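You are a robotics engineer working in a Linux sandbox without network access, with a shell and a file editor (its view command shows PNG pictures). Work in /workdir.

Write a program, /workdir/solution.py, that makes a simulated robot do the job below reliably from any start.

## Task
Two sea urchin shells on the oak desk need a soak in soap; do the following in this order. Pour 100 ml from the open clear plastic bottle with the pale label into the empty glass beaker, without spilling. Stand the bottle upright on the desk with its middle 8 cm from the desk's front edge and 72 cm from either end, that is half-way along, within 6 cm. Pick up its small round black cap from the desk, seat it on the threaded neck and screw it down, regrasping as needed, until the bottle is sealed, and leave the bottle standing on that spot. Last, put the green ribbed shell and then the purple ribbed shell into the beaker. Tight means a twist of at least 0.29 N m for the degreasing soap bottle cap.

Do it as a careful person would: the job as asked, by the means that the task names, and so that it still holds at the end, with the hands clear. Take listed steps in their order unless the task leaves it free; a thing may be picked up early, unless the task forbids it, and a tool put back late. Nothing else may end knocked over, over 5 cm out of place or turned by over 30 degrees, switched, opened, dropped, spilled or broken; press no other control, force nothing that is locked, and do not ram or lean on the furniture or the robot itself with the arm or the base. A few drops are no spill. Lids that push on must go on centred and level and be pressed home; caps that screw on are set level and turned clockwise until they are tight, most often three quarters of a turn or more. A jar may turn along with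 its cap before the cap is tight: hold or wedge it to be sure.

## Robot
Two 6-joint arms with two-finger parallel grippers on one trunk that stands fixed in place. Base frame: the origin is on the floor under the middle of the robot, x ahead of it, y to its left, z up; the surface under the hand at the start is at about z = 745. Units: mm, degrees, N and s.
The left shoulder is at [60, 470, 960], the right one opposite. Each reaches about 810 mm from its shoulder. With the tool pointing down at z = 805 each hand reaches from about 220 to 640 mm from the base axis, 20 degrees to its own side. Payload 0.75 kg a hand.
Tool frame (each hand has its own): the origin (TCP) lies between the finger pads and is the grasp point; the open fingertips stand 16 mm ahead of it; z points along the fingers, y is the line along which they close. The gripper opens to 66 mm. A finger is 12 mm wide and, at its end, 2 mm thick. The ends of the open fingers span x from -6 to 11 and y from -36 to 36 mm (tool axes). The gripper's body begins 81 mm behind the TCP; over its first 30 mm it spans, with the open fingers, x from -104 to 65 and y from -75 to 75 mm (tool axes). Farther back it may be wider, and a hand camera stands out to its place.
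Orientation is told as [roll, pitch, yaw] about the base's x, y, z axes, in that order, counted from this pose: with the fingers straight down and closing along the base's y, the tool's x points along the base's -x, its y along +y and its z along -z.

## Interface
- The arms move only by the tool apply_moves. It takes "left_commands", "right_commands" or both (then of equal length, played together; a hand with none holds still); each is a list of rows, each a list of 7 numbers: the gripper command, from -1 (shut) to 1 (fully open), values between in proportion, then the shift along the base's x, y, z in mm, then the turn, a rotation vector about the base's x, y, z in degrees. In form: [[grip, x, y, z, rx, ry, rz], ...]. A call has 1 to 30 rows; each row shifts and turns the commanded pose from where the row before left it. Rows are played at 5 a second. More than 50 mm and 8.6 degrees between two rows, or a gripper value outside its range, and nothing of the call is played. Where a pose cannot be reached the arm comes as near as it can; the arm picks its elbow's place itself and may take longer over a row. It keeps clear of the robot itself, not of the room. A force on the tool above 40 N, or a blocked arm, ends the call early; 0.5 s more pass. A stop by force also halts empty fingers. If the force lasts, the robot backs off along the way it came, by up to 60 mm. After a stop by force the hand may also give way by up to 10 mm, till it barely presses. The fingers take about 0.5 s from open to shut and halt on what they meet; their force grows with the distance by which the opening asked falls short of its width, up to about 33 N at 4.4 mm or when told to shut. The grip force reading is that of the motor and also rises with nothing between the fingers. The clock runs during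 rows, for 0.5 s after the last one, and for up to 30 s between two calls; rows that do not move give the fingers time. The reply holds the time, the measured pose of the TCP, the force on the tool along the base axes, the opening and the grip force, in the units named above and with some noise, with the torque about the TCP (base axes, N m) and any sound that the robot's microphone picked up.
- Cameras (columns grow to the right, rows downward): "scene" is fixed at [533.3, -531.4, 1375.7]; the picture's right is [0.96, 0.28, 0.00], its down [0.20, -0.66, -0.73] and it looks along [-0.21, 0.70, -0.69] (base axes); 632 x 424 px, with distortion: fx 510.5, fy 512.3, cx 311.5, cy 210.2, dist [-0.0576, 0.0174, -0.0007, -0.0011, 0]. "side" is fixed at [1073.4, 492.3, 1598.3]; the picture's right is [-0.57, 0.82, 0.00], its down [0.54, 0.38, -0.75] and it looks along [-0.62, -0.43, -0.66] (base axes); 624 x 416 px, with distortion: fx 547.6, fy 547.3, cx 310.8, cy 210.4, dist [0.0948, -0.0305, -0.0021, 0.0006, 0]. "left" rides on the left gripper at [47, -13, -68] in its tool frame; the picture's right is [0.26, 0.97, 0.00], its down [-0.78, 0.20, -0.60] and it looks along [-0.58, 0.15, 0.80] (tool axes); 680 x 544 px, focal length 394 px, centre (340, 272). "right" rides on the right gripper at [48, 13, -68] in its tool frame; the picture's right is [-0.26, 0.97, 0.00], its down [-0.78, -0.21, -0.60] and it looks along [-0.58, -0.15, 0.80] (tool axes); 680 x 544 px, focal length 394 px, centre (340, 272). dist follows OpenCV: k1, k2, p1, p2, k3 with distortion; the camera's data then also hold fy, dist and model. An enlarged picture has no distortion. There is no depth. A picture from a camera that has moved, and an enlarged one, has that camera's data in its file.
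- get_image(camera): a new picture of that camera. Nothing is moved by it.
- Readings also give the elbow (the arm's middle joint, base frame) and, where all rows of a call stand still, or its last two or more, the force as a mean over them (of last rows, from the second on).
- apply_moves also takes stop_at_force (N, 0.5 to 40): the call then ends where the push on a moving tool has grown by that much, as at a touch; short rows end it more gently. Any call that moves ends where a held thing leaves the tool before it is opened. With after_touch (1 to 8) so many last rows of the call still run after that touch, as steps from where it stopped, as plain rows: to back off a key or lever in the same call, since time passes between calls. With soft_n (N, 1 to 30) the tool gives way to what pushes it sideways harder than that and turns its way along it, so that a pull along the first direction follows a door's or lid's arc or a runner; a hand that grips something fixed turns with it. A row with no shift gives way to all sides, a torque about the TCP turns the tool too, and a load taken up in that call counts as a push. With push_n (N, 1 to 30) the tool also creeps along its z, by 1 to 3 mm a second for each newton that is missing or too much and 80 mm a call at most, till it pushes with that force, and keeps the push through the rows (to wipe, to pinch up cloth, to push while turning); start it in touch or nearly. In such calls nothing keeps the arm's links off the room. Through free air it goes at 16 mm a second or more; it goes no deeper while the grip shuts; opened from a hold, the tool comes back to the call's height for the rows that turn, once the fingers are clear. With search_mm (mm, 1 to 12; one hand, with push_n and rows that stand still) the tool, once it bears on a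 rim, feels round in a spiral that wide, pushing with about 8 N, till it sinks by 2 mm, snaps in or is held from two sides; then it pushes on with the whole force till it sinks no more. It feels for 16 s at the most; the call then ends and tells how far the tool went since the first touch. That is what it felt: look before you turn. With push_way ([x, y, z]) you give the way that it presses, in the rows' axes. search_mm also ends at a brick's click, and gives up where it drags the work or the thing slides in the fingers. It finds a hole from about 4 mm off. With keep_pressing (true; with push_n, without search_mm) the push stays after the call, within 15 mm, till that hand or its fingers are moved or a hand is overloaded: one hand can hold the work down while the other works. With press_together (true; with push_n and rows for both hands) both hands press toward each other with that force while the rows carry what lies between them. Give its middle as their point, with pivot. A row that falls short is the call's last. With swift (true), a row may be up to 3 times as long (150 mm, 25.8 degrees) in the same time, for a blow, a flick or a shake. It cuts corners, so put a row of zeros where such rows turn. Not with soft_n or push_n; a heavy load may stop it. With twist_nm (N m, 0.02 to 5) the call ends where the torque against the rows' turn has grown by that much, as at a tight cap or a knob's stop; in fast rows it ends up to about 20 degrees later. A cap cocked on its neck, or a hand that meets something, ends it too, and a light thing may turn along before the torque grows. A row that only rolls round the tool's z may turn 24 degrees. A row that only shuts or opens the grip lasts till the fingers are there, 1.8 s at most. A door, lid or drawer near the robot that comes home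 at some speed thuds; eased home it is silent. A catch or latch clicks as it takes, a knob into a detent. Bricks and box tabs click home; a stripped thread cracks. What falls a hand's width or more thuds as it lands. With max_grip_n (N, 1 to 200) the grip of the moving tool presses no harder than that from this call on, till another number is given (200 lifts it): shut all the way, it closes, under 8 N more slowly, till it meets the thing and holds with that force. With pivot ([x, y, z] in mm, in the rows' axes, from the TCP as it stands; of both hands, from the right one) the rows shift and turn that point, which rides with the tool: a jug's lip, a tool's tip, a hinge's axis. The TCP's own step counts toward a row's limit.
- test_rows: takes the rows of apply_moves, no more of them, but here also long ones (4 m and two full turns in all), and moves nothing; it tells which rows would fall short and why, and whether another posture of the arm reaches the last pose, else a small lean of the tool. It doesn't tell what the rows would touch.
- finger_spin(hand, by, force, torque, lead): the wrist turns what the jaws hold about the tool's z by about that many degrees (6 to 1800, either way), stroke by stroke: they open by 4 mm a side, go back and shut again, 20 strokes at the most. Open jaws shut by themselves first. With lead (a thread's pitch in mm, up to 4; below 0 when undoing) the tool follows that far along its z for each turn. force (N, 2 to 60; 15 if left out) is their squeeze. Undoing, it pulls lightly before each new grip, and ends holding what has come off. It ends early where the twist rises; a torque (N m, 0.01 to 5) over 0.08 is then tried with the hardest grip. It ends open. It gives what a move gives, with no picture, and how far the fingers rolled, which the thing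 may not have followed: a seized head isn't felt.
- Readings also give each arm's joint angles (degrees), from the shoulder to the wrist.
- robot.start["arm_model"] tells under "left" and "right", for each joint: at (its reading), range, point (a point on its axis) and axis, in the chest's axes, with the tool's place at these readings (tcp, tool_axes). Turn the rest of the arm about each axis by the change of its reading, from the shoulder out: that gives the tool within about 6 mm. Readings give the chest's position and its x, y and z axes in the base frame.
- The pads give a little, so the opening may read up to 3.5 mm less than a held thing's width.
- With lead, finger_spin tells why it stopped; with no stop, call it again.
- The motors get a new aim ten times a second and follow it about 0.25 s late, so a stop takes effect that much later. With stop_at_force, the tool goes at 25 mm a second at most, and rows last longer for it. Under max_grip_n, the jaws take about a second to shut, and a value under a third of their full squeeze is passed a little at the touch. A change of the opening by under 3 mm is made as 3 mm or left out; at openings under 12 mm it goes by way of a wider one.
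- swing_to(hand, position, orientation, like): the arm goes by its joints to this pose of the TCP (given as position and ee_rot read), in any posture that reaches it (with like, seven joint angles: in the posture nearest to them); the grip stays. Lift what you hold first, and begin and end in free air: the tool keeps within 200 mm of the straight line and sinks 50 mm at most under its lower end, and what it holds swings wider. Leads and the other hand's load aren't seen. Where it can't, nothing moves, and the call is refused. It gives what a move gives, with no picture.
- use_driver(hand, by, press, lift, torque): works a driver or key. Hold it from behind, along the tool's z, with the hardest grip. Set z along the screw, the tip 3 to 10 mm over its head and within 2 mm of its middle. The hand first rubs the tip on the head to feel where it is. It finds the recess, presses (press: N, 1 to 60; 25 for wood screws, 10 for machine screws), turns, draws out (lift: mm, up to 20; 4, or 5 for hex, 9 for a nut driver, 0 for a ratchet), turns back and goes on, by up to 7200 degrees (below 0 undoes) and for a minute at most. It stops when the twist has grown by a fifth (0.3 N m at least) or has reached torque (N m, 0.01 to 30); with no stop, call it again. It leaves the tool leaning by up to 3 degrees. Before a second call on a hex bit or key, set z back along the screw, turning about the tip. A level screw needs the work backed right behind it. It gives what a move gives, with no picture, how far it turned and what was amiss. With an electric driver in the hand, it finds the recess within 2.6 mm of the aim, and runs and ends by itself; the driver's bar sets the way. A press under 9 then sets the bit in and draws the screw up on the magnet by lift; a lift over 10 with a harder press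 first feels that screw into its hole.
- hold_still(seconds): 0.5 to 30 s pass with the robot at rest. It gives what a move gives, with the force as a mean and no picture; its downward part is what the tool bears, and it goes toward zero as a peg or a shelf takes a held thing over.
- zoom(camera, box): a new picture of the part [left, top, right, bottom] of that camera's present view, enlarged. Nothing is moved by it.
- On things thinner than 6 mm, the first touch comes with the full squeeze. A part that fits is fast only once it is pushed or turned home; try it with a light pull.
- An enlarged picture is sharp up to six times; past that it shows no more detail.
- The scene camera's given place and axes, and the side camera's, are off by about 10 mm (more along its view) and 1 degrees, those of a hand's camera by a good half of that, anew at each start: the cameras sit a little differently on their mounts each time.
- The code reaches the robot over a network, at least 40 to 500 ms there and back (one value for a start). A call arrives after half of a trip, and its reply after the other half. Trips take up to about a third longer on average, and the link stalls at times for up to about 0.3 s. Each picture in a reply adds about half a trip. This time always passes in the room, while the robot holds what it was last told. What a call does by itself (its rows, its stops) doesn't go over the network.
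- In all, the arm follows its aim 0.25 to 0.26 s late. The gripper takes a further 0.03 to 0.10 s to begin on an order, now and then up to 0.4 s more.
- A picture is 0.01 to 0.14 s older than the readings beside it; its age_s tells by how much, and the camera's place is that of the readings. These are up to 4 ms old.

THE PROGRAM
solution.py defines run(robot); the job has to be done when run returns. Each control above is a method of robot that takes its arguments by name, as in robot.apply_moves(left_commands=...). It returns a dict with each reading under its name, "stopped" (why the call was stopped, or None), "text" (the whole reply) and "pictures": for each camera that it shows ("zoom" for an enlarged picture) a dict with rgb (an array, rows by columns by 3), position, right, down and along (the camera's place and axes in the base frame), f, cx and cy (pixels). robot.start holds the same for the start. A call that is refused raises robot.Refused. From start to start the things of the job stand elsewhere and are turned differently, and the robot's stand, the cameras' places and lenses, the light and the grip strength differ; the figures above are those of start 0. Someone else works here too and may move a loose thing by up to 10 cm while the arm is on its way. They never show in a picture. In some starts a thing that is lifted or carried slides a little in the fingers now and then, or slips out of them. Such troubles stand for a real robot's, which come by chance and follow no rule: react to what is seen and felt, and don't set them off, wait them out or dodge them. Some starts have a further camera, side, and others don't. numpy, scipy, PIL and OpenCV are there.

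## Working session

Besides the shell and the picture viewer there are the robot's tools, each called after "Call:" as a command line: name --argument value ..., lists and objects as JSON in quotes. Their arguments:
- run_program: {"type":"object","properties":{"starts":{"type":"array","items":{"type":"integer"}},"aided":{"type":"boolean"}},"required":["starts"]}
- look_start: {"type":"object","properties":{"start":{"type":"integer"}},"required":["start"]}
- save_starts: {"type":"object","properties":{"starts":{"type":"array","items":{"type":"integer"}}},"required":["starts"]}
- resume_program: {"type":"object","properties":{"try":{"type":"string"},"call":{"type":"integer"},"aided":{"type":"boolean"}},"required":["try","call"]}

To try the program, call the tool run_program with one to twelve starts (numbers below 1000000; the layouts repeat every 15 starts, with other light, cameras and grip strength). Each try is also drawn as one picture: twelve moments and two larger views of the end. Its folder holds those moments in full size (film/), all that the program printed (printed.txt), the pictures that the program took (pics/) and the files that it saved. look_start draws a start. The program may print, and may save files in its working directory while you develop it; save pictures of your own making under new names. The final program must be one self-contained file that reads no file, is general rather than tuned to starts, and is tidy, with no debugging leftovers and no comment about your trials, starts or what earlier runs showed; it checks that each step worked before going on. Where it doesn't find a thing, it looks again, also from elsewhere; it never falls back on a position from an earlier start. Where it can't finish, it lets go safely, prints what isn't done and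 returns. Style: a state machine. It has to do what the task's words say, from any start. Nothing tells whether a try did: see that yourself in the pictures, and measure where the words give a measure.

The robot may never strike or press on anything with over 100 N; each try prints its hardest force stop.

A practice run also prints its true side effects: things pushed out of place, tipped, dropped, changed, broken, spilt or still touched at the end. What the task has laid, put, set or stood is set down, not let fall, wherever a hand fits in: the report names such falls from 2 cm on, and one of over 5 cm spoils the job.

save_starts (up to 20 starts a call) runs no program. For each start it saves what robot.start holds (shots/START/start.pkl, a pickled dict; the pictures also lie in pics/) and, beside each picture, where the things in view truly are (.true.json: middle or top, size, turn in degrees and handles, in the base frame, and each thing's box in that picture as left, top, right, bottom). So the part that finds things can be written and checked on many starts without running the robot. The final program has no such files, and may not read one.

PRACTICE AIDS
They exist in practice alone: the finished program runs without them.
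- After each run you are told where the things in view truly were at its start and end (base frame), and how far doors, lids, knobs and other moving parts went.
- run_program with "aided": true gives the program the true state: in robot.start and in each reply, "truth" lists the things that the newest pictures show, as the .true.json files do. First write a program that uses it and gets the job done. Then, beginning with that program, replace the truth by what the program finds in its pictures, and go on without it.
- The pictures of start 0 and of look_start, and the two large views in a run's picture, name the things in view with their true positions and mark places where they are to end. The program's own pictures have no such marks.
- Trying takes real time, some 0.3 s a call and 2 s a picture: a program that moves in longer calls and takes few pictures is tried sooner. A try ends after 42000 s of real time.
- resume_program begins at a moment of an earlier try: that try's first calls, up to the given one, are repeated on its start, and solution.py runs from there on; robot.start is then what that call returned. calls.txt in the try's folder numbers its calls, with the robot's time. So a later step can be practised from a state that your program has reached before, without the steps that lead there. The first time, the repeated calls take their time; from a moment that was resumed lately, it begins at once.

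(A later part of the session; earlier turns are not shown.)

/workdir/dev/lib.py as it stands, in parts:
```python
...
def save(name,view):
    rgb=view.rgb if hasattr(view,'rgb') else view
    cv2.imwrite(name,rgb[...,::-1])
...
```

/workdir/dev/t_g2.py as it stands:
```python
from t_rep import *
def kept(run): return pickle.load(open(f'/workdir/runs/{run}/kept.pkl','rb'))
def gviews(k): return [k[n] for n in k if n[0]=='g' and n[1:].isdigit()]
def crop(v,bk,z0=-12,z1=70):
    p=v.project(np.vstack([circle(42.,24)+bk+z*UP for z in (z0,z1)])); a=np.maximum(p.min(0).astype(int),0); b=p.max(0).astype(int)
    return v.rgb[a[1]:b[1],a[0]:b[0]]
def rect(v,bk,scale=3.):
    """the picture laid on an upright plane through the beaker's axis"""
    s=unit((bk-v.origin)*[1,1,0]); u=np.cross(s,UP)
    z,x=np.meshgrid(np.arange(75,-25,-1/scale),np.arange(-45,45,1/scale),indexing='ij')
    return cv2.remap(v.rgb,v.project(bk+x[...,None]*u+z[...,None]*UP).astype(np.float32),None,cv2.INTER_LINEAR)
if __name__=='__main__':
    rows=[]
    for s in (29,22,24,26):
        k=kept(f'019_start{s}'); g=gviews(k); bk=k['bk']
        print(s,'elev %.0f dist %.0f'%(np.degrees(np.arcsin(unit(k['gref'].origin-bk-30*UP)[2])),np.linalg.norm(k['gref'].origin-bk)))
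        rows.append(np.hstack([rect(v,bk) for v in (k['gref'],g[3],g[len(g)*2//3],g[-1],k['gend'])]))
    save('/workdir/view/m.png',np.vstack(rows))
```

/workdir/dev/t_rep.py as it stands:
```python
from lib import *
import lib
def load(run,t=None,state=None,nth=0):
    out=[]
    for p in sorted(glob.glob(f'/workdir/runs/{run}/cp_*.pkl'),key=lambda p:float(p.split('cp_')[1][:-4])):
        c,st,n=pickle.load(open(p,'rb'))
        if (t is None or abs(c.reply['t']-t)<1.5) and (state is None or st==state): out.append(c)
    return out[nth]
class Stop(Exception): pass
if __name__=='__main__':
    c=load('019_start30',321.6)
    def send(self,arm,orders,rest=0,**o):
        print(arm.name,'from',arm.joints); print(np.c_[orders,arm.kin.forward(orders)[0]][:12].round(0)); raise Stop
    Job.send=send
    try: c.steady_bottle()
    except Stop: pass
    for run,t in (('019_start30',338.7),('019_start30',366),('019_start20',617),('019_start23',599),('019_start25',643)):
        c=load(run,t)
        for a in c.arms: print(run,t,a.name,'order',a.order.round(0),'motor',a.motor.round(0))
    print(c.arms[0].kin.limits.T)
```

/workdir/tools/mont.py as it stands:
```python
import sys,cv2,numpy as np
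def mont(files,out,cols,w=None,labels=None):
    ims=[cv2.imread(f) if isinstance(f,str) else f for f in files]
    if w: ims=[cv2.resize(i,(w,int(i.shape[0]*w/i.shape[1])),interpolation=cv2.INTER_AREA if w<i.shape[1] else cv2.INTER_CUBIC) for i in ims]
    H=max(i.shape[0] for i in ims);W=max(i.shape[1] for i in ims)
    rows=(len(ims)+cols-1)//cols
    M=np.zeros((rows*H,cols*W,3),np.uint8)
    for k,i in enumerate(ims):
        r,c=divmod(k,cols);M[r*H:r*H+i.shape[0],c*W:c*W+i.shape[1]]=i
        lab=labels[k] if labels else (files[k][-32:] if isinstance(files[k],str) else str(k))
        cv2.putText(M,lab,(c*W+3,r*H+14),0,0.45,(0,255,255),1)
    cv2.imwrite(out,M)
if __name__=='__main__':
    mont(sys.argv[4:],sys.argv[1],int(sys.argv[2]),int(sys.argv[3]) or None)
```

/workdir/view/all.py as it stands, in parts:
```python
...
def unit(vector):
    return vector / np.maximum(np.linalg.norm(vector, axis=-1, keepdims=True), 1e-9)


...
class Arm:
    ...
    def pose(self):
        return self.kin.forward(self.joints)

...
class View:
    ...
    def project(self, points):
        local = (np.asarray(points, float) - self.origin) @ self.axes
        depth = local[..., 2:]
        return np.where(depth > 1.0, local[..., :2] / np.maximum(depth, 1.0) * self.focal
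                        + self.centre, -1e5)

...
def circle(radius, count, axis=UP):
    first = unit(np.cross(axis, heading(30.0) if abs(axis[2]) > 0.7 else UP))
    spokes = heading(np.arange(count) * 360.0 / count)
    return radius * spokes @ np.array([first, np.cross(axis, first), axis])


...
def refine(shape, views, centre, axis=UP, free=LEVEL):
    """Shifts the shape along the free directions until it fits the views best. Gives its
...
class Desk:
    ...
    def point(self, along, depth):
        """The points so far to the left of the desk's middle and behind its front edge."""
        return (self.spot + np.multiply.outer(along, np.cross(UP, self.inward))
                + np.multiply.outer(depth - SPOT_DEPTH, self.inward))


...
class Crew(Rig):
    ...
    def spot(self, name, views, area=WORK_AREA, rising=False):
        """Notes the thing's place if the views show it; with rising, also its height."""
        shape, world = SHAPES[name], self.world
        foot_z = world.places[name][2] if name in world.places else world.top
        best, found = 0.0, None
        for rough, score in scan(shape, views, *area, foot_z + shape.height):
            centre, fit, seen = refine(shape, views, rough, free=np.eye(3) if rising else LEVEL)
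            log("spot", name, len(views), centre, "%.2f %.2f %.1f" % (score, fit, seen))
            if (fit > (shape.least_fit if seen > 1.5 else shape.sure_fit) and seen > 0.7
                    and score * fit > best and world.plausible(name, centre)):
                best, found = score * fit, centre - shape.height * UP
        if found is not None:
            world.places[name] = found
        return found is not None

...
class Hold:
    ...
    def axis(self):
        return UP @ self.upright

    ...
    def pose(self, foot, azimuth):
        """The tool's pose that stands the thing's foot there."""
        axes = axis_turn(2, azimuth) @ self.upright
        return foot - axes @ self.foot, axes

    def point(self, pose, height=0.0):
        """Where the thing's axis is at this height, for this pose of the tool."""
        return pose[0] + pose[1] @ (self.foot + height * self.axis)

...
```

```bash
cd /workdir; grep -H "^truth" runs/019_start*/out.txt | cut -c10-150; cat runs/019_start29/out.txt | cut -c1-200 | sed -n '/## take_bottle/,$p' | head -70
```

```text
start20/out.txt:truth lifted [11.17 -0.79  2.23] tilt 1 vs 0 w 54.1
start20/out.txt:truth carried [11.23 -0.41  0.8 ] tilt 1 vs 0 w 53.7
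start20/out.txt:truth tilted [11.12 -1.31 -0.33] tilt 71 vs 70 w 53.7
start20/out.txt:truth poured [10.61 -0.82  1.18] tilt 1 vs 0 w 53.4
start21/out.txt:truth lifted [3.82 1.79 0.56] tilt 1 vs 1 w 52.7
start21/out.txt:truth carried [2.51 1.35 0.49] tilt 0 vs 0 w 52.4
start21/out.txt:truth tilted [2.53 1.99 0.33] tilt 70 vs 70 w 52.4
start21/out.txt:truth poured [2.88 1.39 0.69] tilt 0 vs 0 w 52.4
start22/out.txt:truth lifted [ 1.22 -0.56 -1.9 ] tilt 0 vs 1 w 53.8
start22/out.txt:truth carried [ 0.83 -0.24 -1.94] tilt 0 vs 0 w 53.8
start22/out.txt:truth tilted [ 1.5  -0.02 -1.29] tilt 70 vs 70 w 53.8
start22/out.txt:truth poured [ 1.16 -0.33 -1.6 ] tilt 0 vs 0 w 53.5
start23/out.txt:truth lifted [-0.92 -2.6  -1.43] tilt 1 vs 1 w 54.1
start23/out.txt:truth carried [-0.02 -1.56 -2.03] tilt 0 vs 0 w 54.1
start23/out.txt:truth tilted [-1.02 -3.52 -3.36] tilt 70 vs 70 w 54.1
start23/out.txt:truth poured [-0.58 -1.6  -1.72] tilt 0 vs 1 w 53.8
start24/out.txt:truth lifted [-1.21  6.16  3.97] tilt 0 vs 0 w 54.7
start24/out.txt:truth carried [-3.69  8.64  2.28] tilt 0 vs 0 w 54.7
start24/out.txt:truth tilted [-4.49  5.54  0.23] tilt 70 vs 70 w 54.7
start24/out.txt:truth poured [-3.02  8.61  2.06] tilt 0 vs 0 w 54.5
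start24/out.txt:truth lifted [-1.87  5.92  1.39] tilt 0 vs 0 w 54.3
start24/out.txt:truth lifted [-2.37  5.32  2.36] tilt 1 vs 1 w 54.3
start24/out.txt:truth lifted [-2.46  5.76  3.  ] tilt 0 vs 1 w 54.3
start24/out.txt:truth lifted [-2.61  5.19  2.98] tilt 0 vs 0 w 54.2
start24/out.txt:truth lifted [-2.97  5.87  2.56] tilt 0 vs 0 w 54.2
start24/out.txt:truth lifted [-2.71  6.09  2.16] tilt 0 vs 1 w 54.2
start24/out.txt:truth lifted [-3.07  5.85  3.1 ] tilt 0 vs 0 w 54.0
start24/out.txt:truth lifted [-2.61  5.3   2.06] tilt 0 vs 0 w 54.2
start25/out.txt:truth lifted [-1.65  1.97 -0.63] tilt 1 vs 1 w 54.3
start25/out.txt:truth carried [-3.83  2.83 -0.68] tilt 0 vs 0 w 54.3
start25/out.txt:truth tilted [-3.81  1.25 -0.77] tilt 70 vs 70 w 54.3
start25/out.txt:truth poured [-3.14  2.68 -0.18] tilt 1 vs 1 w 54.2
start26/out.txt:truth lifted [1.45 1.51 2.61] tilt 1 vs 1 w 53.7
start26/out.txt:truth carried [0.72 4.53 3.39] tilt 0 vs 0 w 53.7
start26/out.txt:truth tilted [0.42 5.28 3.06] tilt 70 vs 70 w 53.7
start26/out.txt:truth poured [0.47 3.79 3.38] tilt 0 vs 0 w 53.4
start27/out.txt:truth lifted [-1.21 -5.15 -0.37] tilt 0 vs 0 w 53.5
start27/out.txt:truth carried [-2.57 -9.16 -1.04] tilt 0 vs 0 w 53.5
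start27/out.txt:truth tilted [-2.53 -9.75 -0.16] tilt 70 vs 70 w 53.5
start27/out.txt:truth poured [-5.5  -9.79 -2.26] tilt 1 vs 1 w 52.5
start28/out.txt:truth lifted [-6.25  3.31  0.91] tilt 1 vs 1 w 53.8
start29/out.txt:truth lifted [8.22 4.08 1.83] tilt 1 vs 1 w 54.7
start29/out.txt:truth carried [4.72 5.88 3.52] tilt 1 vs 0 w 54.7
start29/out.txt:truth tilted [2.54 5.46 2.19] tilt 69 vs 70 w 54.0
start29/out.txt:truth poured [3.34 6.63 3.41] tilt 1 vs 0 w 53.6
start29/out.txt:truth lifted [5.48 3.71 2.48] tilt 0 vs 0 w 54.3
start29/out.txt:truth lifted [5.76 3.46 1.85] tilt 0 vs 0 w 54.2
start29/out.txt:truth lifted [5.92 4.15 2.  ] tilt 0 vs 0 w 54.0
start29/out.txt:truth lifted [  2.58  10.16 -14.13] tilt 16 vs 0 w 51.9
start29/out.txt:truth lifted [  2.91   8.61 -14.34] tilt 15 vs 0 w 52.1
start29/out.txt:truth lifted [5.45 3.72 1.93] tilt 1 vs 1 w 53.8
start29/out.txt:truth lifted [5.46 3.04 2.39] tilt 0 vs 0 w 53.8
start30/out.txt:truth lifted [-2.08 -0.17  1.49] tilt 1 vs 0 w 53.6
start30/out.txt:truth carried [-2.08 -0.56  1.98] tilt 0 vs 0 w 53.6
start30/out.txt:truth tilted [-2.12 -0.04  2.27] tilt 69 vs 70 w 53.6
start30/out.txt:truth poured [-1.91 -0.45  1.53] tilt 0 vs 1 w 53.6
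start32/out.txt:truth lifted [7.39 3.95 1.4 ] tilt 1 vs 1 w 53.0
start32/out.txt:truth carried [8.12 4.55 2.98] tilt 0 vs 0 w 53.0
start32/out.txt:truth tilted [8.36 6.29 2.66] tilt 70 vs 70 w 53.2
start32/out.txt:truth poured [8.23 4.61 3.09] tilt 1 vs 1 w 53.0
## take_bottle call 49 t 114
spot beaker 1 [458.55 253.45 837.1 ] 0.28 0.61 1.0
spot bottle 1 [316.65  72.05 884.35] 0.34 0.67 1.0
confirm bottle 1 [-0.93 -0.18  0.82] 0.47 1.0
confirm bottle 2 [-0.4  0.4  0.6] 0.60 2.0
confirm bottle 1 [-0.79 -0.37 -0.19] 0.40 1.0
squeeze bottle 54.7 22.3
truth lifted [8.22 4.08 1.83] tilt 1 vs 1 w 54.7
## aim_bottle call 69 t 147
truth carried [4.72 5.88 3.52] tilt 1 vs 0 w 54.7
spot beaker 1 [455.6  255.55 837.1 ] 0.22 0.44 1.0
watcher sees [-2.95  2.1   0.  ]
truth tilted [2.54 5.46 2.19] tilt 69 vs 70 w 54.0
confirm beaker 1 [-0.1 -0.1  0. ] 0.66 1.0
backdrop 119.530464
## pour call 93 t 190
first gush 104.0 [15, 20, 20, 20, 20, 20, 20, 20, 20, 20, 7, 20, 20, 20, 20, 20, 20, 20, 20, 20, 20, 7, 8, 7]
tip 104.0 7.7 111.7 3 [20, 20]
end read 20.0
truth poured [3.34 6.63 3.41] tilt 1 vs 0 w 53.6
## stand_bottle call 182 t 258
## steady_bottle call 188 t 278
## take_bottle call 189 t 279
spot bottle 1 [323.15 221.31 884.65] 0.34 0.64 1.0
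SETBACK in take_bottle: the left arm has no free way
## take_bottle call 195 t 290
spot bottle 1 [323.45 220.51 884.65] 0.34 0.64 1.0
confirm bottle 1 [-1.14 -0.46  0.9 ] 0.48 1.0
confirm bottle 2 [-1.5  0.8  0.2] 0.58 2.0
confirm bottle 1 [-0.68 -0.33  0.28] 0.54 1.0
squeeze bottle 54.3 22.8
truth lifted [5.48 3.71 2.48] tilt 0 vs 0 w 54.3
## stand_bottle call 214 t 320
## steady_bottle call 221 t 338
## take_bottle call 222 t 339
spot bottle 1 [323.56 214.8  884.65] 0.32 0.63 1.0
confirm bottle 1 [-0.34 -0.15  0.19] 0.51 1.0
confirm bottle 2 [-0.4 -0.2  0.2] 0.59 2.0
confirm bottle 1 [-0.72 -0.44 -0.1 ] 0.53 1.0
squeeze bottle 54.2 22.4
truth lifted [5.76 3.46 1.85] tilt 0 vs 0 w 54.2
## stand_bottle call 236 t 362
## steady_bottle call 242 t 378
## take_bottle call 243 t 379
spot bottle 1 [323.97 215.41 884.65] 0.32 0.64 1.0
confirm bottle 1 [-1.1  -0.48  0.59] 0.50 1.0
confirm bottle 2 [-1.3  0.7  0. ] 0.59 2.0
confirm bottle 1 [-0.69 -0.35  0.19] 0.53 1.0
squeeze bottle 54.0 22.7
truth lifted [5.92 4.15 2.  ] tilt 0 vs 0 w 54.0
## stand_bottle call 263 t 411
## steady_bottle call 269 t 427
## take_bottle call 270 t 428
spot bottle 1 [325.15 214.11 884.65] 0.39 0.64 1.0
confirm bottle 1 [-0.97 -0.33  0.94] 0.49 1.0
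confirm bottle 2 [-1.2  0.7  0.4] 0.59 2.0
confirm bottle 1 [-0.75 -0.54 -0.38] 0.51 1.0
squeeze bottle 54.2 22.6
truth lifted [  2.58  10.16 -14.13] tilt 16 vs 0 w 51.9
## stand_bottle call 286 t 454
SETBACK in stand_bottle: the left arm was stopped: stopped in row 7 (left hand): the force on the tool passed its limit at 40 N (the readings are from after the stop); the commanded pose is now the me
## stand_bottle call 295 t 468
## steady_bottle call 307 t 493
## take_bottle call 308 t 494
spot bottle 1 [319.77 222.82 884.65] 0.34 0.66 1.0
confirm bottle 1 [-1.27 -0.56  0.64] 0.49 1.0
confirm bottle 2 [-1.2 -0.3  0.5] 0.58 2.0
confirm bottle 1 [-0.45 -0.25  0.02] 0.51 1.0
squeeze bottle 53.8 23.3
truth lifted [  2.91   8.61 -14.34] tilt 15 vs 0 w 52.1
```

```bash
cd /workdir; ls runs/019_start29/pics | grep png | tr '\n' ' ' | cut -c1-3000; grep -n "get_image" runs/019_start29/calls.txt | sed -n '/^2[5-9][0-9]/p;/^3[0-4][0-9]/p' | tr '\n' ' '
```

```text
000_left.png 000_right.png 000_scene.png 000_side.png 006_left.png 009_left.png 011_left.png 014_left.png 016_left.png 019_left.png 021_left.png 024_left.png 027_left.png 030_left.png 034_right.png 036_right.png 039_right.png 041_right.png 044_right.png 046_right.png 049_right.png 051_right.png 054_right.png 057_right.png 061_left.png 066_left.png 069_left.png 072_left.png 076_left.png 085_scene.png 086_left.png 093_scene.png 094_left.png 097_right.png 102_scene.png 103_left.png 104_right.png 105_zoom.png 112_right.png 113_zoom.png 116_zoom.png 118_zoom.png 120_zoom.png 123_zoom.png 125_zoom.png 127_zoom.png 129_zoom.png 131_zoom.png 133_zoom.png 135_zoom.png 137_zoom.png 139_zoom.png 142_zoom.png 144_zoom.png 146_zoom.png 148_zoom.png 150_zoom.png 152_zoom.png 154_zoom.png 156_zoom.png 158_zoom.png 161_zoom.png 163_zoom.png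 165_zoom.png 167_zoom.png 169_zoom.png 171_zoom.png 173_zoom.png 175_zoom.png 177_zoom.png 180_zoom.png 182_zoom.png 184_zoom.png 186_zoom.png 188_zoom.png 190_zoom.png 192_zoom.png 194_zoom.png 196_zoom.png 198_zoom.png 201_zoom.png 204_zoom.png 205_scene.png 206_left.png 220_left.png 227_left.png 229_left.png 234_left.png 242_scene.png 243_left.png 256_left.png 258_left.png 260_left.png 266_scene.png 267_left.png 279_left.png 283_left.png 289_left.png 295_scene.png 296_left.png 308_left.png 311_left.png 313_left.png 319_scene.png 320_left.png 347_left.png 352_left.png 354_left.png 362_scene.png 363_left.png 390_left.png 396_left.png 400_left.png 402_left.png 407_scene.png 408_left.png 419_left.png 426_left.png 430_left.png 433_left.png 438_scene.png 439_left.png 450_left.png 457_left.png 
250:250 393.3 s get_image 256:256 401.0 s get_image 261:261 409.4 s get_image 262:262 409.5 s get_image 273:273 433.6 s get_image 276:276 441.5 s get_image 278:278 443.5 s get_image 284:284 453.2 s get_image 285:285 453.4 s get_image 311:311 499.5 s get_image 315:315 508.8 s get_image 317:317 510.9 s get_image 325:325 523.5 s get_image 326:326 523.6 s get_image 
```

```bash
cd /workdir; P=runs/019_start29/pics; python tools/mont.py view/m.png 3 660 $P/086_left.png $P/103_left.png $P/296_left.png $P/320_left.png $P/363_left.png $P/319_scene.png
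```

```text
(no output)
```

View /workdir/view/m.png

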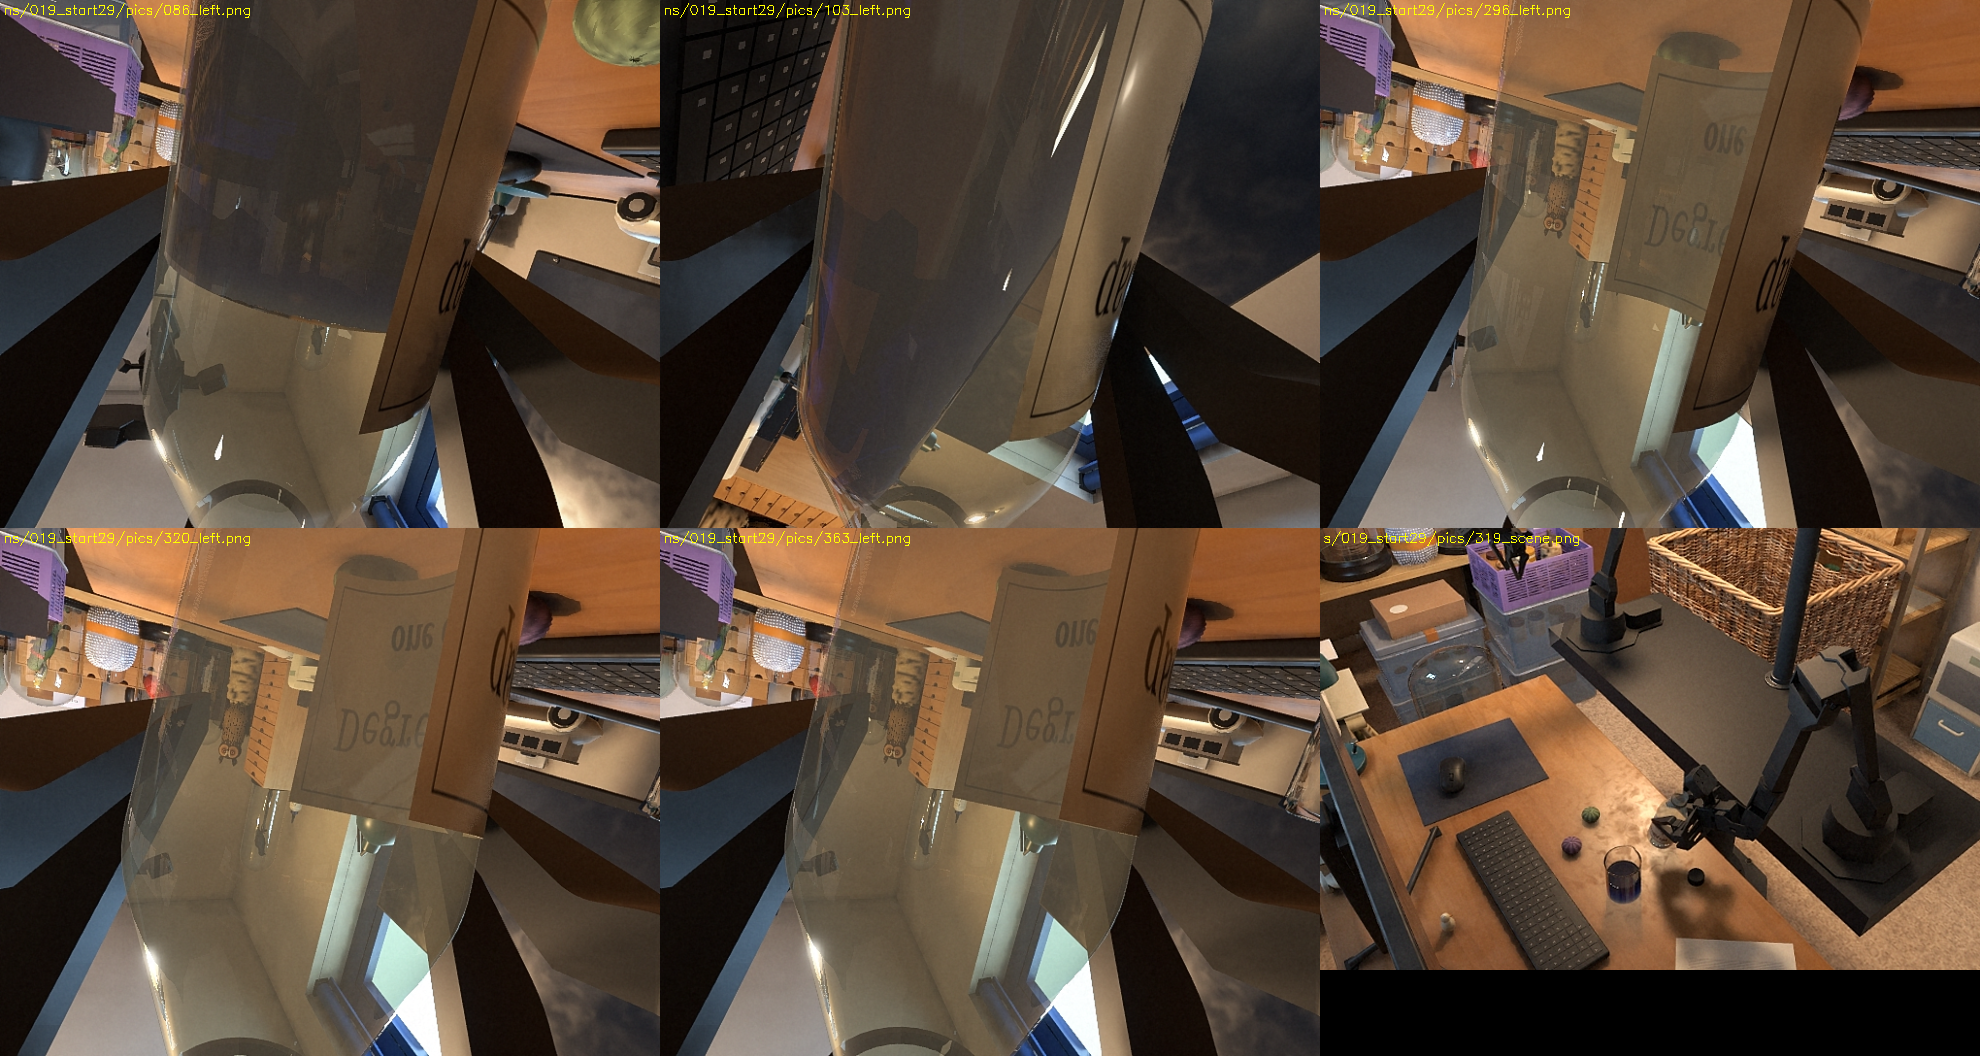

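```bash
cd /workdir; for s in 20 21 22 23 25 27 32; do echo == $s; grep -E "cap in hand|^neck|^over|^seated|searched|squeeze cap 3.\.. 1|SETBACK|SOUND" runs/019_start$s/out.txt | cut -c1-200 | head -12; done; grep -h -E "SETBACK|SOUND" runs/013_start6/out.txt | cut -c1-200
```

```text
== 20
squeeze cap 32.6 12.7
cap in hand [-4.45  0.77  6.7 ] 0.25 0.6
cap in hand [ 1.93 -0.43 -6.2 ] 0.46 0.6
neck [ 1.7 -0.2  0. ] 0.26 1.0
over t 392 [-0.23  0.37  3.06] az -55 w 32.3 None {(379.0, 164.0, 824.0): {'yaw': 54.0, 'tilt': 0}, (379.0, 165.0, 915.0): {'yaw': -105.0, 'tilt': 0}}
seated t 396 [  0.25  -0.34 -10.44] az -54 w 32.6 None {(380.0, 164.0, 824.0): {'yaw': 54.0, 'tilt': 0}, (380.0, 165.0, 902.0): {'yaw': -107.0, 'tilt': 5}}
SETBACK in clear_hands: apply_moves was refused: row 1 steps farther than a row can; nothing moved
SETBACK in clear_hands: apply_moves was refused: row 1 steps farther than a row can; nothing moved
SETBACK in clear_hands: apply_moves was refused: row 1 steps farther than a row can; nothing moved
SETBACK in clear_hands: apply_moves was refused: row 1 steps farther than a row can; nothing moved
SETBACK in clear_hands: apply_moves was refused: row 1 steps farther than a row can; nothing moved
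== 21
squeeze cap 32.5 13.1
cap in hand [-0.63  0.95  3.28] 0.56 0.6
cap in hand [ 2.7  -2.1  -6.37] 0.41 0.5
neck [ 1.3 -0.2  0. ] 0.44 1.0
over t 390 [0.71 0.95 2.74] az -27 w 32.5 None {(483.0, 23.0, 824.0): {'yaw': 8.0, 'tilt': 0}, (486.0, 24.0, 911.0): {'yaw': -105.0, 'tilt': 0}}
seated t 393 [ 4.62 -1.3   1.76] az -27 w 32.5 None {(484.0, 22.0, 824.0): {'yaw': 8.0, 'tilt': 1}, (489.0, 22.0, 911.0): {'yaw': -104.0, 'tilt': 3}}
searched t 407 [ -3.64   1.63 -11.83] az -28 w 32.9 stopped in row 4 (left hand): it sank and bears again, or is held from two sides; the commanded pose is now the measured one {(482.0, 23.0, 824.0): 
SETBACK in take_shell: the purple shell is no longer where it was
== 22
squeeze cap 32.9 11.8
cap in hand [-2.45  0.1   1.9 ] 0.60 0.6
cap in hand [ 0.3  -0.05 -1.02] 0.42 0.6
neck [0.5 0.2 0. ] 0.29 1.0
over t 380 [ 0.62 -0.03  2.9 ] az -52 w 32.9 None {(373.0, 188.0, 824.0): {'yaw': 38.0, 'tilt': 0}, (374.0, 190.0, 913.0): {'yaw': -117.0, 'tilt': 0}}
seated t 383 [ 1.   -1.93 -9.11] az -52 w 32.9 None {(374.0, 188.0, 824.0): {'yaw': 38.0, 'tilt': 0}, (374.0, 188.0, 902.0): {'yaw': -117.0, 'tilt': 0}}
== 23
squeeze cap 32.7 12.9
cap in hand [-0.75  0.5   0.87] 0.64 0.6
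cap in hand [ 0.35 -0.2  -0.1 ] 0.48 0.6
neck [-0.3  0.2  0. ] 0.31 1.0
over t 401 [-0.67  0.57  3.32] az -55 w 32.7 None {(379.0, 147.0, 824.0): {'yaw': -81.0, 'tilt': 0}, (378.0, 150.0, 916.0): {'yaw': -113.0, 'tilt': 0}}
seated t 404 [ 1.4  -0.93 -6.05] az -55 w 33.1 None {(379.0, 147.0, 824.0): {'yaw': -82.0, 'tilt': 0}, (378.0, 149.0, 906.0): {'yaw': -119.0, 'tilt': 16}}
SETBACK in take_shell: apply_moves was refused: row 1 steps farther than a row can; nothing moved
SETBACK in take_shell: apply_moves was refused: row 1 steps farther than a row can; nothing moved
SETBACK in take_shell: apply_moves was refused: row 1 steps farther than a row can; nothing moved
SETBACK in take_shell: apply_moves was refused: row 1 steps farther than a row can; nothing moved
SETBACK in take_shell: apply_moves was refused: row 1 steps farther than a row can; nothing moved
== 25
SETBACK in take_cap: the cap is not between the fingers
SETBACK in take_cap: the cap is not between the fingers
squeeze cap 32.5 14.9
cap in hand [0.6  0.77 2.4 ] 0.50 0.6
cap in hand [  4.12  -3.   -11.33] 0.23 0.6
neck [ 2.4 -1.7  0. ] 0.27 1.0
over t 516 [0.42 0.04 3.14] az -55 w 32.5 None {(328.0, 202.0, 825.0): {'yaw': 30.0, 'tilt': 1}, (328.0, 203.0, 915.0): {'yaw': -86.0, 'tilt': 0}}
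seated t 519 [  0.4   -0.59 -10.25] az -55 w 32.3 None {(328.0, 202.0, 824.0): {'yaw': 31.0, 'tilt': 1}, (327.0, 203.0, 902.0): {'yaw': -81.0, 'tilt': 1}}
SETBACK in take_shell: the left arm has no free way
SETBACK in take_shell: apply_moves was refused: row 1 steps farther than a row can; nothing moved
SETBACK in take_shell: apply_moves was refused: row 1 steps farther than a row can; nothing moved
SETBACK in take_shell: apply_moves was refused: row 1 steps farther than a row can; nothing moved
== 27
SETBACK in steady_bottle: apply_moves was refused: row 1 steps farther than a row can; nothing moved
SETBACK in steady_bottle: apply_moves was refused: row 1 steps farther than a row can; nothing moved
SETBACK in steady_bottle: apply_moves was refused: row 1 steps farther than a row can; nothing moved
SETBACK in steady_bottle: apply_moves was refused: row 1 steps farther than a row can; nothing moved
SETBACK in steady_bottle: apply_moves was refused: row 1 steps farther than a row can; nothing moved
== 32
SETBACK in steady_bottle: apply_moves was refused: row 1 steps farther than a row can; nothing moved
SETBACK in steady_bottle: apply_moves was refused: row 1 steps farther than a row can; nothing moved
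SETBACK in steady_bottle: apply_moves was refused: row 1 steps farther than a row can; nothing moved
SETBACK in steady_bottle: apply_moves was refused: row 1 steps farther than a row can; nothing moved
SETBACK in steady_bottle: apply_moves was refused: row 1 steps farther than a row can; nothing moved
```

```bash
cd /workdir/dev; cat > t_own.py <<'E'
from t_g2 import *
if __name__=='__main__':
    rows=[]
    for s in (20,21,22,23,24,25,26,27,30,32):
        k=kept(f'019_start{s}')
        ims=[]
        for tag in ('lifted','tilted'):
            v=k['own'+tag]; hold,pose=k['hold'+tag]; im=v.rgb.copy()
            for p in v.project(hold.point(pose,142.)+circle(15.3,24,pose[1]@hold.axis)): cv2.circle(im,tuple(p.astype(int).tolist()),2,(0,255,0),-1)
            cv2.putText(im,'%d dip %.0f'%(s,np.degrees(np.arcsin(-hold.axis[2]))),(10,40),0,1.2,(255,255,0),2)
            ims.append(cv2.resize(im,(476,381),interpolation=cv2.INTER_AREA))
        rows.append(np.hstack(ims))
    save('/workdir/view/m.png',np.vstack([np.hstack(rows[i:i+2]) for i in range(0,10,2)]))
E
python t_own.py
```

```text
(no output)
```

View /workdir/view/m.png

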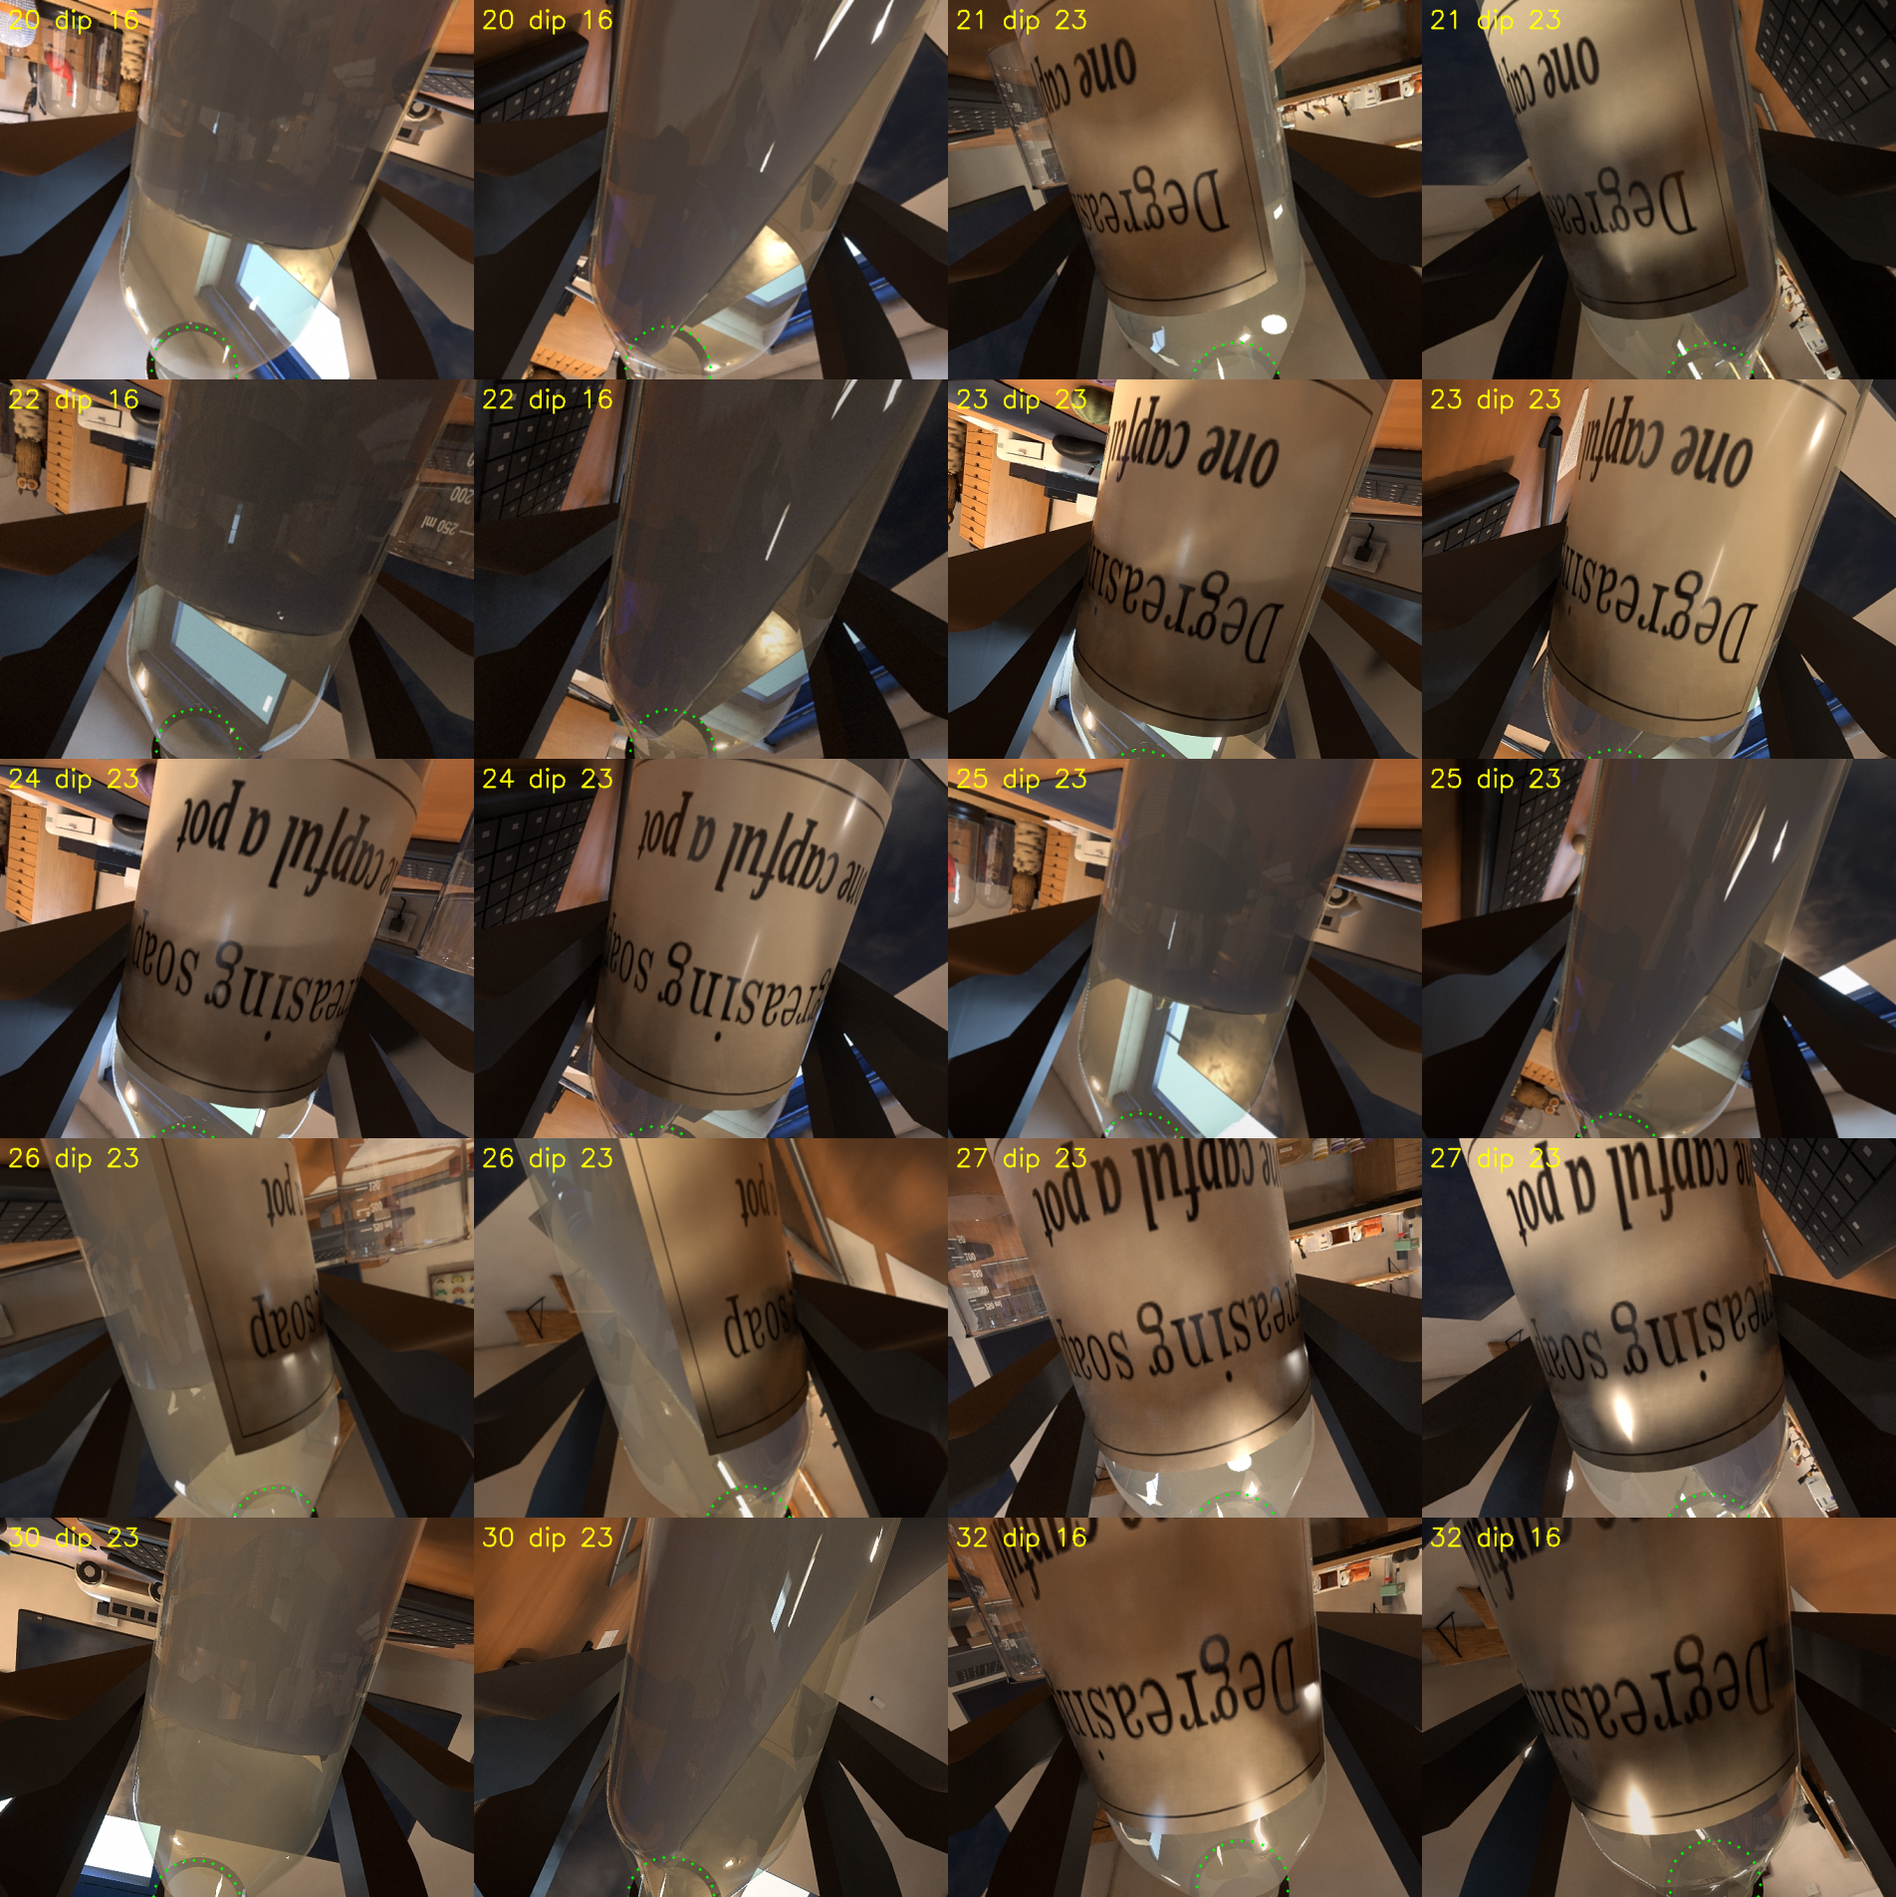

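```bash
cd /workdir/dev; cat ../runs/013_start6/out.txt | cut -c1-200 | head -30; cat ../runs/013_start6/printed.txt | head -5; cat > t_mouth.py <<'E'
from t_g2 import *
if __name__=='__main__':
    ims=[]
    for s in (20,21,22,23,24,25,26,27,29,30,32):
        k=kept(f'019_start{s}')
        v=k['mouth']; hold,pose=k['holdtilted']; im=v.rgb.copy(); ax=pose[1]@hold.axis; c=hold.point(pose,142.)
        for p in v.project(c+circle(15.3,24,ax)): cv2.circle(im,tuple(p.astype(int).tolist()),2,(0,255,0),-1)
        f,fit,seen=refine(SHAPES['bottle'],[v],c,ax,v.axes.T[:2])
        for p in v.project(f+circle(15.3,24,ax)): cv2.circle(im,tuple(p.astype(int).tolist()),1,(255,0,0),-1)
        print(s,f-c,'%.2f %.1f'%(fit,seen),'cos %.2f'%(unit(v.origin-c)@ax),'dist %.0f'%np.linalg.norm(v.origin-c))
        cv2.putText(im,'%d'%s,(10,40),0,1.2,(255,255,0),2)
        ims.append(cv2.resize(im,(476,400),interpolation=cv2.INTER_AREA))
    ims.append(0*ims[0])
    save('/workdir/view/m.png',np.vstack([np.hstack(ims[i:i+4]) for i in range(0,12,4)]))
E
python t_mouth.py
```

```text
spot beaker 1 [ 597.35 -109.45  837.66] 0.25 0.49 1.0
spot bottle 1 [ 433.9  -122.15  885.33] 0.28 0.57 1.0
ring (array([ 432.7 , -122.55,  885.33]), np.float64(0.5400082881634052), np.float64(1.0)) [ 433.9  -122.15  743.33]
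width 53.0 25.7 [-0.27 -0.18  0.19]
[ 0.04  0.26 40.39]
way 33.91470756722683 1.0
vantages 792
obs 20.000000000000004 212.14203195007826 [597.35  78.49 841.77] [-34.73  60.38  54.64 -73.74  29.9  158.7 ]
Traceback (most recent call last):
20 [1.43 2.22 1.22] 0.26 0.3 cos 0.89 dist 334
21 [-2.22  1.08 -1.55] 0.13 0.6 cos 0.92 dist 206
22 [-2.35 -4.01 -3.69] 0.22 0.6 cos 0.97 dist 277
23 [-0.54 -0.8  -0.74] 0.33 0.5 cos 0.92 dist 277
24 [0.96 2.14 1.18] 0.31 0.3 cos 0.90 dist 334
25 [ 2.93 -4.18 -0.44] 0.23 0.2 cos 0.96 dist 156
26 [-0.33 -2.07  0.28] 0.25 0.6 cos 0.96 dist 157
27 [3.62 5.28 0.82] 0.38 0.7 cos 0.92 dist 204
29 [-5.93 -1.81 -2.27] 0.18 0.3 cos 0.94 dist 205
30 [1.76 2.17 1.27] 0.52 0.5 cos 0.93 dist 207
32 [-2.44  4.69 -2.82] 0.22 0.5 cos 0.97 dist 156
```

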